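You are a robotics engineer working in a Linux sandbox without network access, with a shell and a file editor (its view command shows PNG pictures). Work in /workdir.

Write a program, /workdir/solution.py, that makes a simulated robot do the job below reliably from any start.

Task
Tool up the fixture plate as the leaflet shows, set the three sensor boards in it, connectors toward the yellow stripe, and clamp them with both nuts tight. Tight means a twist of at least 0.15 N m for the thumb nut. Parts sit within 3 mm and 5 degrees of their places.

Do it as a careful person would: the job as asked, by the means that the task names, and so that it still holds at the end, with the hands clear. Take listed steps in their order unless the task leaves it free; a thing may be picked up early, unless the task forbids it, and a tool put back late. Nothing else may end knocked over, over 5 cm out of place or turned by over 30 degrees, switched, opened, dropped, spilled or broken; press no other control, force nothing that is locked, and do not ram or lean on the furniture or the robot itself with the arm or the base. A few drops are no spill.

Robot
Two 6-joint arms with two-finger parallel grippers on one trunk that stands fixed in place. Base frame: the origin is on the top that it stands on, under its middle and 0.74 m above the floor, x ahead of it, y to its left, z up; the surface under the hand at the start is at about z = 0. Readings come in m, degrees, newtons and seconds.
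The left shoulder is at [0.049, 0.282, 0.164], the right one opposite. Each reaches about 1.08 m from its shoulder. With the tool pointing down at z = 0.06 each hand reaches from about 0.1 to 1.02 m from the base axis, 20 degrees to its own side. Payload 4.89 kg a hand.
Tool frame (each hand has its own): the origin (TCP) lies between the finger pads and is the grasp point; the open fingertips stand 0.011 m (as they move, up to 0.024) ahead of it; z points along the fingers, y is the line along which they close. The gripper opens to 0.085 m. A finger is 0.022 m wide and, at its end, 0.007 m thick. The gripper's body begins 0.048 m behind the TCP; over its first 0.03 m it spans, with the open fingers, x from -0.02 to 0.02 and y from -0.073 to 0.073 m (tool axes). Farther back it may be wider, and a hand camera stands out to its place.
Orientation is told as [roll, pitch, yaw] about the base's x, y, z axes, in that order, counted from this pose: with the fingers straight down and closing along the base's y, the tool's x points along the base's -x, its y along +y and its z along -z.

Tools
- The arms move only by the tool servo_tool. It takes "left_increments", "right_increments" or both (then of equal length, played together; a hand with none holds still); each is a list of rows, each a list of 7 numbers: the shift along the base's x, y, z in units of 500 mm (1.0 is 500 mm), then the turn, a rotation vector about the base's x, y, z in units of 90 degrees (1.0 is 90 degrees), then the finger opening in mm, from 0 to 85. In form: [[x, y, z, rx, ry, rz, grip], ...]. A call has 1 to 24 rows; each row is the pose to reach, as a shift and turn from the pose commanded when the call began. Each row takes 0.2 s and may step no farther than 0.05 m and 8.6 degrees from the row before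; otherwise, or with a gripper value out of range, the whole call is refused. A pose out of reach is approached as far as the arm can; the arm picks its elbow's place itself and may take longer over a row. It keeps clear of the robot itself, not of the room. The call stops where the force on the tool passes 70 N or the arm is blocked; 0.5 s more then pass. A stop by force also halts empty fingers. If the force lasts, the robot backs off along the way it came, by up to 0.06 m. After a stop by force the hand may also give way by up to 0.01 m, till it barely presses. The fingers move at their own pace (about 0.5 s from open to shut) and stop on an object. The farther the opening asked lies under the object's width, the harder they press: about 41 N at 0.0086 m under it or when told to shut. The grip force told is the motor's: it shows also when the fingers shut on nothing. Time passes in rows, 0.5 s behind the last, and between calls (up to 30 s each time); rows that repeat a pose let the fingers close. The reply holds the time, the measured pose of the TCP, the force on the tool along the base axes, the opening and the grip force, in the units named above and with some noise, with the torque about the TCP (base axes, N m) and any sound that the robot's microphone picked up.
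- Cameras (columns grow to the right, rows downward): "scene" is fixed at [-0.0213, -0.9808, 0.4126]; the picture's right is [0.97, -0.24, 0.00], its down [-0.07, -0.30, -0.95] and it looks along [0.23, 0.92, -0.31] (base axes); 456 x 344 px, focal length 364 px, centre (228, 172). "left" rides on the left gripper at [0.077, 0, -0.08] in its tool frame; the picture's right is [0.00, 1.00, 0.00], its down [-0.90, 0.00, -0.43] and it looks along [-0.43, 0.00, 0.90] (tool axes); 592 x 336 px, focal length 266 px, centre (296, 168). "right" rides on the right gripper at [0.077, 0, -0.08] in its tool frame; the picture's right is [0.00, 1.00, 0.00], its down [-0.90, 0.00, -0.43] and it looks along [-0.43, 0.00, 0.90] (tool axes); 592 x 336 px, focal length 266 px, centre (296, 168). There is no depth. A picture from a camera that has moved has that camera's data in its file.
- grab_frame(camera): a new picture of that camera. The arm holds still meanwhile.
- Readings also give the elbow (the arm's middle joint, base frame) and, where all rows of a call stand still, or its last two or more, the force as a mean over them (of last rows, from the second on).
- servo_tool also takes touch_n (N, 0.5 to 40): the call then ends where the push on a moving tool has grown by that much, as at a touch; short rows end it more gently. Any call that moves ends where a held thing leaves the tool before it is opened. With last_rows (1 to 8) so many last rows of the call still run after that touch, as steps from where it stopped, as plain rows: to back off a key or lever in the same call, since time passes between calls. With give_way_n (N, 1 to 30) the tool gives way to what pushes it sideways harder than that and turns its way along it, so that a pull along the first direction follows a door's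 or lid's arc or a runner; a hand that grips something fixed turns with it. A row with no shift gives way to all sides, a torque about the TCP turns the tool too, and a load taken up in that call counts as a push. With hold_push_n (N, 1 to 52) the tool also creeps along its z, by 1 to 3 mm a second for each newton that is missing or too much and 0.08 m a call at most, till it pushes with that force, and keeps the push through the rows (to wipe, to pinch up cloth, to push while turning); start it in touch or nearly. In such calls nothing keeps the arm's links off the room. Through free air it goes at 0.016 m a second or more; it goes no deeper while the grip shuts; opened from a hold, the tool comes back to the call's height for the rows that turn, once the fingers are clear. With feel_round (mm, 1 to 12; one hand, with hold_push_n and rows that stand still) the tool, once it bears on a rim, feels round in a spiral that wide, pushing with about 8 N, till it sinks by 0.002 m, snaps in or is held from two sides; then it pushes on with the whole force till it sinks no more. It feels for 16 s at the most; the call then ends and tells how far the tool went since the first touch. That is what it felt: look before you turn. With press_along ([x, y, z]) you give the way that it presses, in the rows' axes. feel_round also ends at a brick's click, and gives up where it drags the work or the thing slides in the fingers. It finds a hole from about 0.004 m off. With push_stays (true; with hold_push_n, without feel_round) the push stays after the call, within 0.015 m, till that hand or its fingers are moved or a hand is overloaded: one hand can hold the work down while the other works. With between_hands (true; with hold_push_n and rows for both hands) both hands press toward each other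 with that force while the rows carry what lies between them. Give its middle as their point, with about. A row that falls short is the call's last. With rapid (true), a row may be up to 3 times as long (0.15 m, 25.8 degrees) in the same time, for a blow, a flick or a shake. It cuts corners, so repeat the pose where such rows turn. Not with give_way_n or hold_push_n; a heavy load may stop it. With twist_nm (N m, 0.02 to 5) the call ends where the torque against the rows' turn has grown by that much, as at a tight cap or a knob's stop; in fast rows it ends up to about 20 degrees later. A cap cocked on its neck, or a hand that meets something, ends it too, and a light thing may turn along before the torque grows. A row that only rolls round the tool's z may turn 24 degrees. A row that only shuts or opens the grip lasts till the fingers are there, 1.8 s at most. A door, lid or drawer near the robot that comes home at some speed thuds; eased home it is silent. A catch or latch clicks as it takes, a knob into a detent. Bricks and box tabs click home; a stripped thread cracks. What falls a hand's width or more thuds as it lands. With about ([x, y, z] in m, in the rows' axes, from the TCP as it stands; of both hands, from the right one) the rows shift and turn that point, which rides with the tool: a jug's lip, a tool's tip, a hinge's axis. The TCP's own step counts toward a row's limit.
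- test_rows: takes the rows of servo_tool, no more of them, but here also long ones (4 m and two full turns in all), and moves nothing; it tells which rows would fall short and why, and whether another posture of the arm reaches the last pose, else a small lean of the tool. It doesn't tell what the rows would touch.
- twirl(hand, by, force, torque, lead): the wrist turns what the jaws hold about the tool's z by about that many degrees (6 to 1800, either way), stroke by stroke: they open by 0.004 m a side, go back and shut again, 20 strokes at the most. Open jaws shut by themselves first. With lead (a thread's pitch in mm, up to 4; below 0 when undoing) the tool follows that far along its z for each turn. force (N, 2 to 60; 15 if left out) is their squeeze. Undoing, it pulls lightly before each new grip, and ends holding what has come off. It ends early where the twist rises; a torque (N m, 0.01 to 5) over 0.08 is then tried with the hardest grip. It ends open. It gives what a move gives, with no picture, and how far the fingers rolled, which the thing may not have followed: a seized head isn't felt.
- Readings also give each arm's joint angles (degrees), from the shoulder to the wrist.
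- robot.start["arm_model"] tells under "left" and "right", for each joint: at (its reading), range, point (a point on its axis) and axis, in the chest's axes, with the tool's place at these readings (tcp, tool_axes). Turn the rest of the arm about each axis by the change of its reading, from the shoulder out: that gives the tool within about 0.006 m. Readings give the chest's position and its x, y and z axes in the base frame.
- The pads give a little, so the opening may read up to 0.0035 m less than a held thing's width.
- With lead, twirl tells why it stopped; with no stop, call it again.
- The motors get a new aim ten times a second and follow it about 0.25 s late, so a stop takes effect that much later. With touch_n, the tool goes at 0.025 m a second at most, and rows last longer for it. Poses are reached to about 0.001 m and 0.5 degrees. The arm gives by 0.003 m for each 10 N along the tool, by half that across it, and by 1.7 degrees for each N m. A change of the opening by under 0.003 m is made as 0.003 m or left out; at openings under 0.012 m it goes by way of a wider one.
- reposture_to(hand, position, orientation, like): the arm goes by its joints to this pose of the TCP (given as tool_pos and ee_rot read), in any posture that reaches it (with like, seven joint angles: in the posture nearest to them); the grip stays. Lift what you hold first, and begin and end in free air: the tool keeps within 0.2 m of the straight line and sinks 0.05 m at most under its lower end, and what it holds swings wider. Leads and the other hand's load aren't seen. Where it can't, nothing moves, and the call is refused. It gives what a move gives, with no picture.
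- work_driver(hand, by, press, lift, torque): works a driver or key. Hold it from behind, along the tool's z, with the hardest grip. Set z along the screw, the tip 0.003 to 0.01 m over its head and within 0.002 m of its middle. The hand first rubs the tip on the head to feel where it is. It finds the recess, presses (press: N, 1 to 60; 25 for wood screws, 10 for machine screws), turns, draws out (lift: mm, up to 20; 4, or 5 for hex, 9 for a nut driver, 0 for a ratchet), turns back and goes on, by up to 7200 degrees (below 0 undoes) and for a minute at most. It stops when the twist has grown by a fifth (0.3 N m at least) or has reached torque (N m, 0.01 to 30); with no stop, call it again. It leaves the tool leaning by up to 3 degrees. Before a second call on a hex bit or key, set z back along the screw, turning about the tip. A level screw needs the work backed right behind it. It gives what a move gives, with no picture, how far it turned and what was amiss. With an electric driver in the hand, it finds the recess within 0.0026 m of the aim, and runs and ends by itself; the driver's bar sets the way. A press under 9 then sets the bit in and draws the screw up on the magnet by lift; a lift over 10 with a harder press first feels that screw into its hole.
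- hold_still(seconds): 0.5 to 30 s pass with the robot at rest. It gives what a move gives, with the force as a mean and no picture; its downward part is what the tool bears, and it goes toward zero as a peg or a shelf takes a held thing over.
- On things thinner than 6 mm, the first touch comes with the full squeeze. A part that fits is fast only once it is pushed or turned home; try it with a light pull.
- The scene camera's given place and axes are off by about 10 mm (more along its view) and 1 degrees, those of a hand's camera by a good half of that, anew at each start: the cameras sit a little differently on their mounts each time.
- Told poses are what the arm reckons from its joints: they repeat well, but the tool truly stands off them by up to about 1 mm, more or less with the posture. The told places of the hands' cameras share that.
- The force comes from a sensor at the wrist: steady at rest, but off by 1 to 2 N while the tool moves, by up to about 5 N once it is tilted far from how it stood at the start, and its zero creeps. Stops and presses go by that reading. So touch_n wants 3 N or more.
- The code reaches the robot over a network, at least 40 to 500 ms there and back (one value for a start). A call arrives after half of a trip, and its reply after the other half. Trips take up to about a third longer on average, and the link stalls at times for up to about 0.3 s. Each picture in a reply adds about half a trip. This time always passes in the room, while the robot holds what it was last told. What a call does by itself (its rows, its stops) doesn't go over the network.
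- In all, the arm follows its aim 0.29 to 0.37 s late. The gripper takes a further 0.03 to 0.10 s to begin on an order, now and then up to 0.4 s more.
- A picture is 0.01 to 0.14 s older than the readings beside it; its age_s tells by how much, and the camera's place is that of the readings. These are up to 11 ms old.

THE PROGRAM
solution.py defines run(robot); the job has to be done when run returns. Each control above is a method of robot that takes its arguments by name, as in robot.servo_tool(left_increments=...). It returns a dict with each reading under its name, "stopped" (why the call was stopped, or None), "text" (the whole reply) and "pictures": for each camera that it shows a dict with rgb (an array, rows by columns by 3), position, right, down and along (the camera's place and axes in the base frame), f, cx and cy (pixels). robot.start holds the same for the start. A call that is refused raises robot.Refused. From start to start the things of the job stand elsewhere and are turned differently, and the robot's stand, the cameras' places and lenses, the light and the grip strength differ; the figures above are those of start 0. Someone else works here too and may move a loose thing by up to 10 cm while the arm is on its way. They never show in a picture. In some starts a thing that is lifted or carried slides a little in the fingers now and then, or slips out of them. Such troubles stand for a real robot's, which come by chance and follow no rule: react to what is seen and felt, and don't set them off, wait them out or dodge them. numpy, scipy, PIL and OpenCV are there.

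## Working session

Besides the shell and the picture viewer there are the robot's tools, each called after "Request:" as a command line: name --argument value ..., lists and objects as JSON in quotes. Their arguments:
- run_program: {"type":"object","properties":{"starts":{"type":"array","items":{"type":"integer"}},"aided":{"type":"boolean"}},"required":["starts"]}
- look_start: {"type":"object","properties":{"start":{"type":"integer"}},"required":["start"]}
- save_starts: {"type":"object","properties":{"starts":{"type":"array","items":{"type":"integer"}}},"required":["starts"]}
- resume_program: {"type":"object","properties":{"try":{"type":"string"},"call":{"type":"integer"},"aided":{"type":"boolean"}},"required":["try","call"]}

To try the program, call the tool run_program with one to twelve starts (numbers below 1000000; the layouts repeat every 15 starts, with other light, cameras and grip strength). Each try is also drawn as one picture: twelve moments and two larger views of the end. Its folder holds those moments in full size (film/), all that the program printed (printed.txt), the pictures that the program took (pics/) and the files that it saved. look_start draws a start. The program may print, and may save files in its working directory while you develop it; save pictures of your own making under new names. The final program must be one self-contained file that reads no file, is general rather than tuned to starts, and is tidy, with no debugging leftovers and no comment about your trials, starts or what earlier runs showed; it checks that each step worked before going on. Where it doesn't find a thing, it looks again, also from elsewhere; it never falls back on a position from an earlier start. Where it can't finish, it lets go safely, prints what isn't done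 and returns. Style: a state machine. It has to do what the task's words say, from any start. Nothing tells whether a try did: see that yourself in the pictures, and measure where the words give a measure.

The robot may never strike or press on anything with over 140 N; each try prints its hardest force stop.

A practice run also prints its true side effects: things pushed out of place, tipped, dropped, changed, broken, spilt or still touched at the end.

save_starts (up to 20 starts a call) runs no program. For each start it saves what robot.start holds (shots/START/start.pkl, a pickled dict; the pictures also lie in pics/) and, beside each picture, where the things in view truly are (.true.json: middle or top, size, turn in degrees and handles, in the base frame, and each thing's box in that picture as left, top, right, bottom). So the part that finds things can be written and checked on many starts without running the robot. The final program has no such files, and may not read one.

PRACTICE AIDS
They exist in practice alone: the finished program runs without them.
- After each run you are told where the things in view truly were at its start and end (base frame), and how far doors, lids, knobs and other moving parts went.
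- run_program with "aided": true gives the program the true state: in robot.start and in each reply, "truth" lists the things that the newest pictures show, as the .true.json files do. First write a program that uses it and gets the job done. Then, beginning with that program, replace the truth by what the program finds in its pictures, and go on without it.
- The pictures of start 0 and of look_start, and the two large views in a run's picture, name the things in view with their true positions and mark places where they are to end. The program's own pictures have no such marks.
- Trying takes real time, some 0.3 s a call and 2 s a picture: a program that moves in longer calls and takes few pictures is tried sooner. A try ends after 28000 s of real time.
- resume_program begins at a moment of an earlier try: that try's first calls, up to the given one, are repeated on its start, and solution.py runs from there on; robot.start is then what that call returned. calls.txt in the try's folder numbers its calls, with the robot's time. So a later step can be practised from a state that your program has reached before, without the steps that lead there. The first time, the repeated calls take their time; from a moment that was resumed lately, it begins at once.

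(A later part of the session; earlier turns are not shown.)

Request:
run_program --starts '[30,31,32,33,34,35]'

```text
start 30: the program ran to its end; ended at 1535 s after 555 calls; force stops 0; side effects: none; picture: runs/025_start30/film.png
truly, at the start (base frame, m): stop block middle [0.369, 0.203, 0.011], turned 153.0 degrees; sensor board middle [0.287, 0.456, 0.006], turned -47.0 degrees; support pin middle [0.37, -0.32, 0.012], turned 98.0 degrees; stop block middle [0.54, 0.203, 0.011], turned 36.0 degrees; stop block middle [0.452, 0.247, 0.011], turned 107.0 degrees; sensor board middle [0.178, 0.077, 0.006], turned -159.0 degrees; support pin middle [0.441, -0.493, 0.012], turned 16.0 degrees; stop block middle [0.356, 0.31, 0.011], turned 25.0 degrees; stop block middle [0.46, 0.388, 0.011], turned -97.0 degrees; sensor board middle [0.479, 0.054, 0.006], turned -29.0 degrees; hold-down bar middle [0.369, -0.235, 0.008], turned 3.0 degrees; spacer sleeve middle [0.431, -0.393, 0.01], turned 115.0 degrees; spacer sleeve middle [0.45, -0.156, 0.01], turned 66.0 degrees; thumb nut middle [0.347, -0.382, 0.01], turned -109.0 degrees; leaflet middle [0.639, -0.078, 0.133], turned -89.0 degrees; black antistatic tote middle [0.61, 0.39, 0.028], turned -90.0 degrees
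truly, at the end (base frame, m): stop block middle [0.352, -0.04, 0.053], turned 90.0 degrees; sensor board middle [0.304, 0.042, 0.062], turned -90.0 degrees; stop block middle [0.258, -0.04, 0.053], turned -90.0 degrees; stop block middle [0.352, -0.122, 0.053], turned 90.0 degrees; stop block middle [0.258, 0.042, 0.053], turned -90.0 degrees; sensor board middle [0.305, -0.122, 0.062], turned -90.0 degrees; hold-down bar middle [0.305, -0.039, 0.066], turned -90.0 degrees; spacer sleeve middle [0.305, -0.177, 0.052], turned 163.0 degrees; thumb nut middle [0.305, -0.177, 0.083], turned -143.0 degrees; thumb nut middle [0.305, 0.097, 0.083], turned 12.0 degrees
122 pin (60.3 -295.9 0.0|y-0.0 t0.0) left w14 o24 lean30 c53+4 -> ASIDE (150.0 -100.0 0.0|y90.0 t0.0)
137 A pin is set down to be taken again.
156 examine pin(149.9 -100.0 -0.0|y-151.5 t0.0)
271 board (479.9 54.2 -1.0|y60.2 t1.8) right w11 o20 lean1 c16+2 -> ASIDE (460.0 170.0 0.0|y75.0 t0.0)
278 A board is set down to be taken again.
299 examine board(459.6 170.2 -0.1|y75.1 t0.0)
313 board (177.4 78.1 -1.6|y-68.6 t0.6) right w11 o20 lean0 c19+3 -> ASIDE (140.0 100.0 0.0|y-90.0 t0.0)
322 A board is set down to be taken again.
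339 examine board(139.8 99.8 -0.3|y-89.7 t0.0)
353 board (286.8 455.7 0.4|y42.5 t1.0) right w11 o20 lean30 c38+3 -> ASIDE (400.0 300.0 0.0|y30.0 t0.0)
360 A board is set down to be taken again.
387 examine board(400.3 300.5 -0.2|y30.2 t0.0)
481 nut (408.5 -64.1 0.1|y0.0 t0.0) left w25 o35 lean0 c29+3 -> ASIDE (430.0 -230.0 0.0|y-15.0 t0.0)
489 A nut is set down to be taken again.
518 examine nut(429.6 -230.4 -0.0|y-36.7 t0.0)
556 The job is done.

start 31: the program crashed; ended at 1398 s after 570 calls; force stops 0; side effects: none; picture: runs/025_start31/film.png
truly, at the start (base frame, m): support pin middle [0.579, -0.353, 0.012], turned -86.0 degrees; stop block middle [0.432, -0.171, 0.011], turned 107.0 degrees; stop block middle [0.356, 0.186, 0.011], turned -53.0 degrees; support pin middle [0.232, -0.575, 0.012], turned 166.0 degrees; stop block middle [0.375, 0.393, 0.011], turned 65.0 degrees; stop block middle [0.481, -0.023, 0.011], turned 141.0 degrees; sensor board middle [0.467, 0.338, 0.006], turned -114.0 degrees; support pin middle [0.399, -0.345, 0.012], turned 19.0 degrees; stop block middle [0.449, 0.257, 0.011], turned 174.0 degrees; stop block middle [0.371, 0.269, 0.011], turned -113.0 degrees; hold-down bar middle [0.448, -0.398, 0.008], turned -180.0 degrees; spacer sleeve middle [0.162, -0.611, 0.01], turned -138.0 degrees; spacer sleeve middle [0.197, -0.37, 0.01], turned -110.0 degrees; thumb nut middle [0.43, -0.537, 0.01], turned -112.0 degrees; leaflet middle [0.641, -0.105, 0.133], turned -91.0 degrees; price list book middle [0.61, -0.56, 0.008], turned -84.0 degrees
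truly, at the end (base frame, m): stop block middle [0.352, -0.222, 0.053], turned 90.0 degrees; stop block middle [0.258, -0.14, 0.053], turned -90.0 degrees; sensor board middle [0.304, -0.14, 0.062], turned -90.0 degrees; stop block middle [0.352, -0.14, 0.053], turned 90.0 degrees; stop block middle [0.258, -0.222, 0.053], turned -90.0 degrees; sensor board middle [0.305, -0.058, 0.062], turned -90.0 degrees; stop block middle [0.352, -0.058, 0.053], turned 90.0 degrees; stop block middle [0.258, -0.058, 0.053], turned -90.0 degrees; sensor board middle [0.304, -0.222, 0.062], turned -90.0 degrees; hold-down bar middle [0.463, -0.025, 0.008], turned 105.0 degrees; spacer sleeve middle [0.305, -0.003, 0.052], turned 13.0 degrees; spacer sleeve middle [0.305, -0.277, 0.052], turned -95.0 degrees; thumb nut middle [0.164, -0.215, 0.01], turned 15.0 degrees; thumb nut middle [0.43, -0.537, 0.01], turned -112.0 degrees; leaflet middle [0.641, -0.105, 0.133], turned -91.0 degrees; black antistatic tote middle [0.61, 0.29, 0.028], turned -90.0 degrees
101 pin (578.1 -353.2 0.0|y-0.0 t0.0) right w14 o24 lean15 c30+8 -> ASIDE (430.0 40.0 0.0|y90.0 t0.0)
117 A pin is set down to be taken again.
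136 examine pin(430.3 39.8 -0.0|y-31.4 t0.0)
149 pin (230.7 -574.9 0.0|y0.0 t0.0) right w14 o24 lean29 c32+9 -> ASIDE (160.0 -100.0 0.0|y-150.0 t0.0)
158 A pin is set down to be taken again.
174 examine pin(160.2 -100.6 0.0|y-159.1 t0.0)
217 A block does not show under the hand.
246 examine block(446.2 -65.1 -0.3|y-119.5 t0.0)
410 sleeve (160.8 -611.4 0.1|y-0.0 t0.0) right w18 o27 lean29 c40+10 -> ASIDE (160.0 -100.0 -0.5|y-90.0 t0.0)
425 A sleeve is set down to be taken again.
441 examine sleeve(160.0 -100.1 -0.4|y-119.1 t0.0)
495 A bar stopped 6.9 mm above its seat.
503 A bar stopped 6.5 mm above its seat.
511 A bar stopped 6.4 mm above its seat.
519 A bar stopped 5.6 mm above its seat.
520 A bar did not go into its seat.
522 A bar is set down to be taken again.
540 examine dead end
Traceback (most recent call last):
  File "solution.py", line 2389, in run
    try: _run(rec)
         ~~~~^^^^^
  File "solution.py", line 2299, in run
    Job(robot).run()
    ~~~~~~~~~~~~~~^^
  File "solution.py", line 1886, in run
    state = state()
  File "solution.py", line 2322, in g
    t=_time.process_time(); r=f(self); t=_time.process_time()-t; s=''
                              ~^^^^^^
  File "solution.py", line 2080, in examine
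    measured = measure_loose(world, part, views) if views and seat is None else None
               ~~~~~~~~~~~~~^^^^^^^^^^^^^^^^^^^^
  File "solution.py", line 2346, in g
    if not _DEPTH: trace('   ',name,show(r,*a,**k))
                                    ~~~~^^^^^^^^^^
  File "solution.py", line 2349, in <lambda>
    _wrapf('measure_loose',lambda r,w,p,v:'%d views %s %s'%(len(v),_sup(r),'NONE' if r is None else _d(r,p.frame)))
                                                                   ~~~~^^^
  File "solution.py", line 2341, in _sup
    f=max(c,key=lambda f:f[0]); return 'sup %.2f n %d'%f[:2]
ValueError: max() iterable argument is empty

start 32: the program ran to its end; ended at 714 s after 326 calls; force stops 0; side effects: none; picture: runs/025_start32/film.png
truly, at the start (base frame, m): stop block middle [0.302, 0.049, 0.011], turned -19.0 degrees; stop block middle [0.416, 0.04, 0.011], turned -72.0 degrees; stop block middle [0.271, 0.151, 0.011], turned 147.0 degrees; stop block middle [0.399, 0.225, 0.011], turned 168.0 degrees; stop block middle [0.457, 0.349, 0.011], turned 99.0 degrees; stop block middle [0.484, 0.255, 0.011], turned 172.0 degrees; sensor board middle [0.453, 0.112, 0.006], turned -93.0 degrees; hold-down bar middle [0.455, -0.162, 0.008], turned -79.0 degrees; spacer sleeve middle [0.176, -0.23, 0.01], turned -71.0 degrees; thumb nut middle [0.332, -0.538, 0.01], turned 162.0 degrees; thumb nut middle [0.319, -0.413, 0.01], turned -82.0 degrees; leaflet middle [0.631, -0.134, 0.133], turned -92.0 degrees; black antistatic tote middle [0.61, 0.29, 0.028], turned -90.0 degrees; price list book middle [0.61, -0.56, 0.008], turned -84.0 degrees
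truly, at the end (base frame, m): stop block middle [0.258, -0.058, 0.053], turned -90.0 degrees; stop block middle [0.258, -0.222, 0.053], turned -90.0 degrees; sensor board middle [0.306, -0.14, 0.062], turned -90.0 degrees; stop block middle [0.352, -0.222, 0.053], turned 90.0 degrees; stop block middle [0.352, -0.14, 0.053], turned 90.0 degrees; sensor board middle [0.305, -0.058, 0.062], turned -90.0 degrees; stop block middle [0.258, -0.14, 0.053], turned -90.0 degrees; stop block middle [0.352, -0.058, 0.053], turned 90.0 degrees; sensor board middle [0.305, -0.222, 0.062], turned -90.0 degrees; hold-down bar middle [0.455, -0.162, 0.008], turned -79.0 degrees; spacer sleeve middle [0.153, -0.376, 0.01], turned 24.0 degrees; spacer sleeve middle [0.305, -0.277, 0.052], turned -41.0 degrees; thumb nut middle [0.332, -0.538, 0.01], turned 162.0 degrees; thumb nut middle [0.319, -0.413, 0.01], turned -82.0 degrees
259 board (104.6 278.3 -1.1|y49.2 t2.6) right w11 o20 lean16 c35+4 -> ASIDE (290.0 180.0 0.0|y30.0 t0.0)
267 A board is set down to be taken again.
287 examine board(291.1 179.7 -0.3|y30.4 t0.0)
322 No way was found to take the next sleeve.
327 Not done: 1 x sleeve not set, 1 x bar not set, 2 x nut not set

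start 33: the program ran to its end; ended at 1631 s after 541 calls; force stops 0; side effects: none; picture: runs/025_start33/film.png
truly, at the start (base frame, m): support pin middle [0.315, -0.449, 0.012], turned -123.0 degrees; stop block middle [0.405, 0.122, 0.011], turned -24.0 degrees; sensor board middle [0.295, 0.113, 0.006], turned -3.0 degrees; support pin middle [0.363, -0.503, 0.012], turned 1.0 degrees; stop block middle [0.362, 0.257, 0.011], turned -83.0 degrees; support pin middle [0.274, -0.32, 0.012], turned 27.0 degrees; stop block middle [0.283, 0.41, 0.011], turned -8.0 degrees; stop block middle [0.452, 0.391, 0.011], turned 98.0 degrees; sensor board middle [0.402, 0.07, 0.006], turned 75.0 degrees; hold-down bar middle [0.388, -0.153, 0.008], turned -101.0 degrees; spacer sleeve middle [0.445, -0.34, 0.01], turned -65.0 degrees; thumb nut middle [0.204, -0.307, 0.01], turned -171.0 degrees; thumb nut middle [0.233, -0.594, 0.01], turned -49.0 degrees; leaflet middle [0.579, -0.03, 0.133], turned -91.0 degrees; black antistatic tote middle [0.56, 0.34, 0.028], turned -90.0 degrees; price list book middle [0.56, -0.51, 0.008], turned -84.0 degrees
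truly, at the end (base frame, m): stop block middle [0.302, -0.172, 0.053], turned 90.0 degrees; stop block middle [0.302, -0.09, 0.053], turned 90.0 degrees; sensor board middle [0.254, -0.172, 0.062], turned -90.0 degrees; stop block middle [0.302, -0.008, 0.053], turned 90.0 degrees; stop block middle [0.208, -0.09, 0.053], turned -90.0 degrees; sensor board middle [0.255, -0.007, 0.062], turned -90.0 degrees; stop block middle [0.208, -0.008, 0.053], turned -90.0 degrees; stop block middle [0.208, -0.172, 0.053], turned -90.0 degrees; sensor board middle [0.254, -0.09, 0.062], turned -90.0 degrees; hold-down bar middle [0.255, -0.091, 0.066], turned -90.0 degrees; thumb nut middle [0.255, -0.227, 0.083], turned 164.0 degrees; thumb nut middle [0.255, 0.047, 0.083], turned 36.0 degrees
231 The right hand did not get to a block.
231 block (198.9 416.2 0.1|y-21.1 t0.0) right w60 o69 lean30 c23+4 -> ASIDE (360.0 280.0 0.0|y-30.0 t0.0)
242 A block is set down to be taken again.
269 examine block(360.4 279.9 -0.2|y-30.0 t0.0)
276 A block slipped out of the fingers.
315 examine block(358.1 276.0 -0.1|y-28.1 t0.0)
474 nut (233.5 -593.6 -0.0|y0.0 t0.0) right w25 o35 lean30 c37+6 -> ASIDE (380.0 -310.0 0.0|y-150.0 t0.0)
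488 A nut is set down to be taken again.
505 examine nut(380.0 -310.1 -0.1|y173.6 t0.0)
542 The job is done.

start 34: the program crashed; ended at 460 s after 177 calls; force stops 0; side effects: none; picture: runs/025_start34/film.png
truly, at the start (base frame, m): support pin middle [0.259, -0.39, 0.012], turned -173.0 degrees; stop block middle [0.389, 0.212, 0.011], turned 162.0 degrees; stop block middle [0.103, -0.131, 0.011], turned 117.0 degrees; sensor board middle [0.243, 0.263, 0.02], turned -104.0 degrees; support pin middle [0.381, -0.485, 0.012], turned -127.0 degrees; stop block middle [0.195, 0.219, 0.011], turned 117.0 degrees; stop block middle [0.167, 0.077, 0.011], turned -140.0 degrees; sensor board middle [0.183, 0.135, 0.009], turned -108.0 degrees; support pin middle [0.31, -0.544, 0.012], turned -159.0 degrees; stop block middle [0.416, 0.332, 0.011], turned -9.0 degrees; stop block middle [0.16, 0.301, 0.011], turned 63.0 degrees; sensor board middle [0.487, 0.082, 0.006], turned -17.0 degrees; hold-down bar middle [0.252, -0.331, 0.008], turned 2.0 degrees; spacer sleeve middle [0.376, -0.412, 0.01], turned -31.0 degrees; spacer sleeve middle [0.318, -0.421, 0.01], turned 91.0 degrees; thumb nut middle [0.432, -0.283, 0.01], turned -176.0 degrees
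truly, at the end (base frame, m): support pin middle [0.305, -0.222, 0.044], turned -158.0 degrees; stop block middle [0.424, -0.108, 0.013], turned 36.0 degrees; stop block middle [0.103, -0.131, 0.011], turned 117.0 degrees; sensor board middle [0.243, 0.263, 0.02], turned -104.0 degrees; support pin middle [0.305, -0.14, 0.044], turned -67.0 degrees; stop block middle [0.195, 0.219, 0.011], turned 117.0 degrees; stop block middle [0.167, 0.077, 0.011], turned -140.0 degrees; sensor board middle [0.183, 0.135, 0.009], turned -108.0 degrees; support pin middle [0.305, -0.058, 0.044], turned -69.0 degrees; stop block middle [0.416, 0.332, 0.011], turned -9.0 degrees; stop block middle [0.16, 0.301, 0.011], turned 63.0 degrees; sensor board middle [0.487, 0.082, 0.006], turned -17.0 degrees; hold-down bar middle [0.252, -0.331, 0.008], turned 2.0 degrees; thumb nut middle [0.432, -0.283, 0.01], turned -176.0 degrees; thumb nut middle [0.444, -0.418, 0.01], turned 133.0 degrees; leaflet middle [0.634, -0.14, 0.133], turned -90.0 degrees
146 A block slipped out of the fingers.
Traceback (most recent call last):
  File "solution.py", line 2389, in run
    try: _run(rec)
         ~~~~^^^^^
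  File "solution.py", line 2299, in run
    Job(robot).run()
    ~~~~~~~~~~~~~~^^
  File "solution.py", line 1886, in run
    state = state()
  File "solution.py", line 2322, in g
    t=_time.process_time(); r=f(self); t=_time.process_time()-t; s=''
                              ~^^^^^^
  File "solution.py", line 2080, in examine
    measured = measure_loose(world, part, views) if views and seat is None else None
               ~~~~~~~~~~~~~^^^^^^^^^^^^^^^^^^^^
  File "solution.py", line 2346, in g
    if not _DEPTH: trace('   ',name,show(r,*a,**k))
                                    ~~~~^^^^^^^^^^
  File "solution.py", line 2349, in <lambda>
    _wrapf('measure_loose',lambda r,w,p,v:'%d views %s %s'%(len(v),_sup(r),'NONE' if r is None else _d(r,p.frame)))
                                                                   ~~~~^^^
  File "solution.py", line 2341, in _sup
    f=max(c,key=lambda f:f[0]); return 'sup %.2f n %d'%f[:2]
ValueError: max() iterable argument is empty

start 35: the program ran to its end; ended at 1457 s after 443 calls; force stops 0; side effects: none; picture: runs/025_start35/film.png
truly, at the start (base frame, m): support pin middle [0.495, -0.463, 0.012], turned -11.0 degrees; stop block middle [0.4, 0.385, 0.011], turned -137.0 degrees; stop block middle [0.456, 0.164, 0.011], turned 1.0 degrees; support pin middle [0.449, -0.442, 0.012], turned 38.0 degrees; stop block middle [0.447, -0.055, 0.011], turned -103.0 degrees; stop block middle [0.353, 0.194, 0.011], turned 158.0 degrees; sensor board middle [0.435, 0.062, 0.006], turned 48.0 degrees; support pin middle [0.351, -0.595, 0.012], turned 141.0 degrees; stop block middle [0.489, 0.275, 0.011], turned -29.0 degrees; stop block middle [0.383, 0.271, 0.011], turned 83.0 degrees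; sensor board middle [0.293, 0.352, 0.009], turned 125.0 degrees; hold-down bar middle [0.349, -0.361, 0.008], turned -12.0 degrees; spacer sleeve middle [0.169, -0.34, 0.01], turned 132.0 degrees; spacer sleeve middle [0.215, -0.627, 0.01], turned -91.0 degrees; thumb nut middle [0.353, -0.518, 0.01], turned 142.0 degrees; thumb nut middle [0.274, -0.676, 0.01], turned -30.0 degrees
truly, at the end (base frame, m): stop block middle [0.258, -0.058, 0.053], turned -90.0 degrees; stop block middle [0.352, -0.14, 0.053], turned 90.0 degrees; sensor board middle [0.304, -0.059, 0.062], turned -90.0 degrees; stop block middle [0.258, -0.14, 0.053], turned -90.0 degrees; stop block middle [0.352, -0.058, 0.053], turned 90.0 degrees; sensor board middle [0.306, -0.14, 0.062], turned -90.0 degrees; stop block middle [0.258, -0.222, 0.053], turned -90.0 degrees; stop block middle [0.352, -0.222, 0.053], turned 90.0 degrees; sensor board middle [0.306, -0.222, 0.062], turned -90.0 degrees; hold-down bar middle [0.305, -0.14, 0.066], turned 90.0 degrees; spacer sleeve middle [0.305, -0.277, 0.052], turned 148.0 degrees; thumb nut middle [0.305, -0.277, 0.083], turned -6.0 degrees
307 sleeve (215.6 -627.2 -0.0|y0.0 t0.0) right w18 o27 lean14 c28+11 -> ASIDE (160.0 -100.0 -0.5|y-90.0 t0.0)
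322 A sleeve is set down to be taken again.
342 examine sleeve(160.2 -100.4 -0.5|y165.8 t0.0)
444 The job is done.
```

```bash
cd /workdir; tail -n 75 runs/025_start31/trace.txt | cut -c1-330
```

```text
464     measure_loose 1 views sup 0.91 n 83 [-12.8 -0.1 -0.0|-0.0 0.0 -0.0]
464 approach  
464 choose  bar (434.6 -398.1 0.1|y90.4 t0.0) right w22 o32 lean0 c0+1 -> SEAT (304.5 -140.4 58.0|y179.9 t0.0)
466     measure_loose 1 views sup 0.91 n 83 [-10.7 -0.2 -0.0|-0.0 0.0 -0.0]
466 approach  
466 choose  bar (423.9 -398.3 0.1|y90.4 t0.0) right w22 o32 lean0 c0+5 -> SEAT (304.5 -140.4 58.0|y179.9 t0.0)
468     measure_loose 1 views sup 0.78 n 75 [5.9 -0.1 -0.0|-0.0 0.0 0.1]
468 approach  
468 choose  bar (429.8 -398.4 0.1|y90.5 t0.0) right w22 o32 lean0 c1+1 -> SEAT (304.5 -140.4 58.0|y179.9 t0.0)
470     measure_loose 1 views sup 0.91 n 83 [-14.4 0.1 -0.0|-0.0 0.0 0.0]
470 approach  
470 choose  bar (415.4 -398.3 0.0|y90.5 t0.0) right w22 o32 lean0 c0+5 -> SEAT (304.5 -140.4 58.0|y179.9 t0.0)
472     measure_loose 1 views sup 0.78 n 69 [-11.3 0.1 -0.0|-0.0 0.0 0.0]
472 approach  
472 choose  bar (404.1 -398.2 0.0|y90.5 t0.1) right w22 o32 lean0 c0+5 -> SEAT (304.5 -140.4 58.0|y179.9 t0.0)
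474     measure_loose 1 views sup 0.77 n 68 [-11.9 -0.5 -0.0|-0.0 0.0 0.0]
474 approach  
474 choose  bar (392.2 -398.7 0.0|y90.5 t0.1) right w22 o32 lean0 c0+5 -> SEAT (304.5 -140.4 58.0|y179.9 t0.0)
476     measure_loose 1 views sup 0.77 n 68 [-12.9 0.1 -0.0|-0.0 0.0 0.0]
476 approach  
476 choose  bar (379.3 -398.7 0.0|y90.5 t0.1) right w22 o32 lean0 c0+5 -> SEAT (304.5 -140.4 58.0|y179.9 t0.0)
478     measure_loose 1 views sup 0.77 n 68 [-12.2 0.1 -0.0|-0.0 0.0 -0.0]
478 approach  
478 choose  bar (367.2 -398.5 -0.0|y90.5 t0.1) right w22 o32 lean0 c0+5 -> SEAT (304.5 -140.4 58.0|y179.9 t0.0)
480     measure_loose 1 views sup 0.78 n 72 [-5.7 -0.1 -0.0|-0.0 0.0 -0.1]
480 approach  
480 choose  bar (361.4 -398.6 -0.0|y90.4 t0.1) right w22 o32 lean0 c1+5 -> SEAT (304.5 -140.4 58.0|y179.9 t0.0)
482     measure_loose 1 views sup 0.78 n 73 [-0.4 -0.2 -0.0|-0.0 0.0 0.1]
482 approach  
484     lower [-0.0 -0.1 -0.0|-0.1 0.1 0.1] [0.1 0.1 0.4] 
485 grasp  gap 22.0 F [-0.7  0.3  0.3] 
488 carry  gap 22.0 F [-0.1  0.  -1.6] 
489     measure_held sup 0.87 n 41 [-0.1 -0.2 0.4|0.0 -0.1 -0.0]
489     plate_offset sup 0.97 n 60 [-0.7 -0.5 0.0|0.0 0.0 0.3]
492     lower [0.0 0.3 7.2|-0.7 -0.4 -0.3] [-0.4 -0.3 -1. ] stopped in row 3 (right hand):
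493     sits False sup 0.84 n 36 [-0.5 -0.4 3.8|-5.7 0.2 -0.0]
494     feel [-1.0 0.7 -0.3|0.6 0.2 0.5] [-0.2 -2.2  5.1] {'stopped': None, 'time_s': 1146.9, 'the right tool went since the first touch': [-0.0011, 0.0005, -0.0002]}
495     sits False sup 0.82 n 35 [-1.5 -0.5 3.5|-5.6 -1.4 0.6]
## 495 A bar stopped 6.9 mm above its seat.
497     measure_held sup 0.87 n 38 [-3.0 -0.1 2.9|0.0 -6.0 -0.1]
497     plate_offset sup 0.97 n 60 [-0.4 -0.5 0.0|0.0 0.0 0.3]
500     lower [0.6 0.1 6.8|-0.7 0.1 0.0] [-0.2 -0.1 -1.9] stopped in row 3 (right hand):
501     sits False sup 0.79 n 33 [-0.0 -1.4 2.9|-5.0 1.5 0.2]
502     feel [-3.3 1.0 -0.3|0.7 -0.2 1.0] [-0.9 -1.9  3.6] {'stopped': None, 'time_s': 1172.1, 'the right tool went since the first touch': [-0.0036, 0.001, -0.0003]}
503     sits False sup 0.25 n 11 [-0.7 -0.6 7.6|-1.0 -0.3 -0.9]
## 503 A bar stopped 6.5 mm above its seat.
505     measure_held sup 0.87 n 37 [-3.3 0.0 2.6|-0.0 -5.9 0.0]
505     plate_offset sup 0.93 n 57 [-0.4 -0.8 0.0|0.0 0.0 0.3]
508     lower [-0.0 0.2 6.5|-0.9 0.1 -0.3] [-0.6 -0.1 -0.1] stopped in row 3 (right hand):
509     sits False sup 0.82 n 33 [-0.3 -1.8 2.9|-4.2 0.7 0.0]
510     feel [-4.1 1.3 -0.1|1.0 -0.2 -1.1] [ 0.1 -1.4  2.1] {'stopped': None, 'time_s': 1197.3, 'the right tool went since the first touch': [-0.0041, 0.0011, -0.0002]}
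511     sits False sup 0.61 n 21 [-1.8 -1.1 17.6|-0.1 -2.5 -1.6]
## 511 A bar stopped 6.4 mm above its seat.
513     measure_held sup 0.89 n 36 [-3.5 0.1 2.2|-0.0 -5.8 0.2]
513     plate_offset sup 0.88 n 50 [-0.7 -0.9 0.0|0.0 0.0 0.3]
516     lower [-0.3 -0.1 6.0|-0.3 -0.1 0.1] [-0.4 -0.3 -2. ] stopped in row 3 (right hand):
517     sits False sup 0.85 n 33 [-1.0 -1.0 2.8|-4.8 -0.2 0.2]
518     feel [-2.4 2.9 -0.4|0.3 -0.2 1.1] [-1.1 -1.6  3.2] {'stopped': None, 'time_s': 1222.6, 'the right tool went since the first touch': [-0.0033, 0.0024, -0.0003]}
519     sits False sup 0.17 n 8 [-0.6 -2.0 0.8|0.1 0.3 -0.5]
## 519 A bar stopped 5.6 mm above its seat.
## 520 A bar did not go into its seat.
520 insert 1.2s gap 22.0 F [ 0.  -0.2 -2.7] 
522 recover 1.3s 
## 522 A bar is set down to be taken again.
523     lower [0.0 0.2 1.1|0.3 0.2 -0.2] [-0.2 -0.4 -1.2] stopped in row 8 (right hand):
525 set_down  gap 32.3 F [-0.2 -0.4 -0.6] 
525 choose  
540     sightings 5 views 42/0.35 (441.5 53.7 16.9|y-48.2 t179.2)
540     measure_loose 5 views sup 0.53 n 459 NONE
540 examine 6.2s dead end
540 choose  
552     sightings 4 views 84/0.56 (462.9 -24.8 18.4|y22.4 t179.5) | 84/0.55 (541.2 -138.3 17.1|y-179.2 t81.0) | 63/0.49 (541.3 -105.2 21.1|y-179.8 t87.1) | 61/0.45 (543.2 -67.2 15.6|y-179.4 t89.7)
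552 search 250.6s bar(462.9 -24.8 18.4|y22.4 t179.5) bar(541.2 -138.3 17.1|y-179.2 t81.0) bar(541.3 -105.2 21.1|y-179.8 t87.1)
552 choose  
571     sightings 5 views 105/0.56 (462.5 -25.0 18.1|y7.8 t179.0) | 10/0.25 (470.3 -46.7 10.0|y2.7 t90.1)
```

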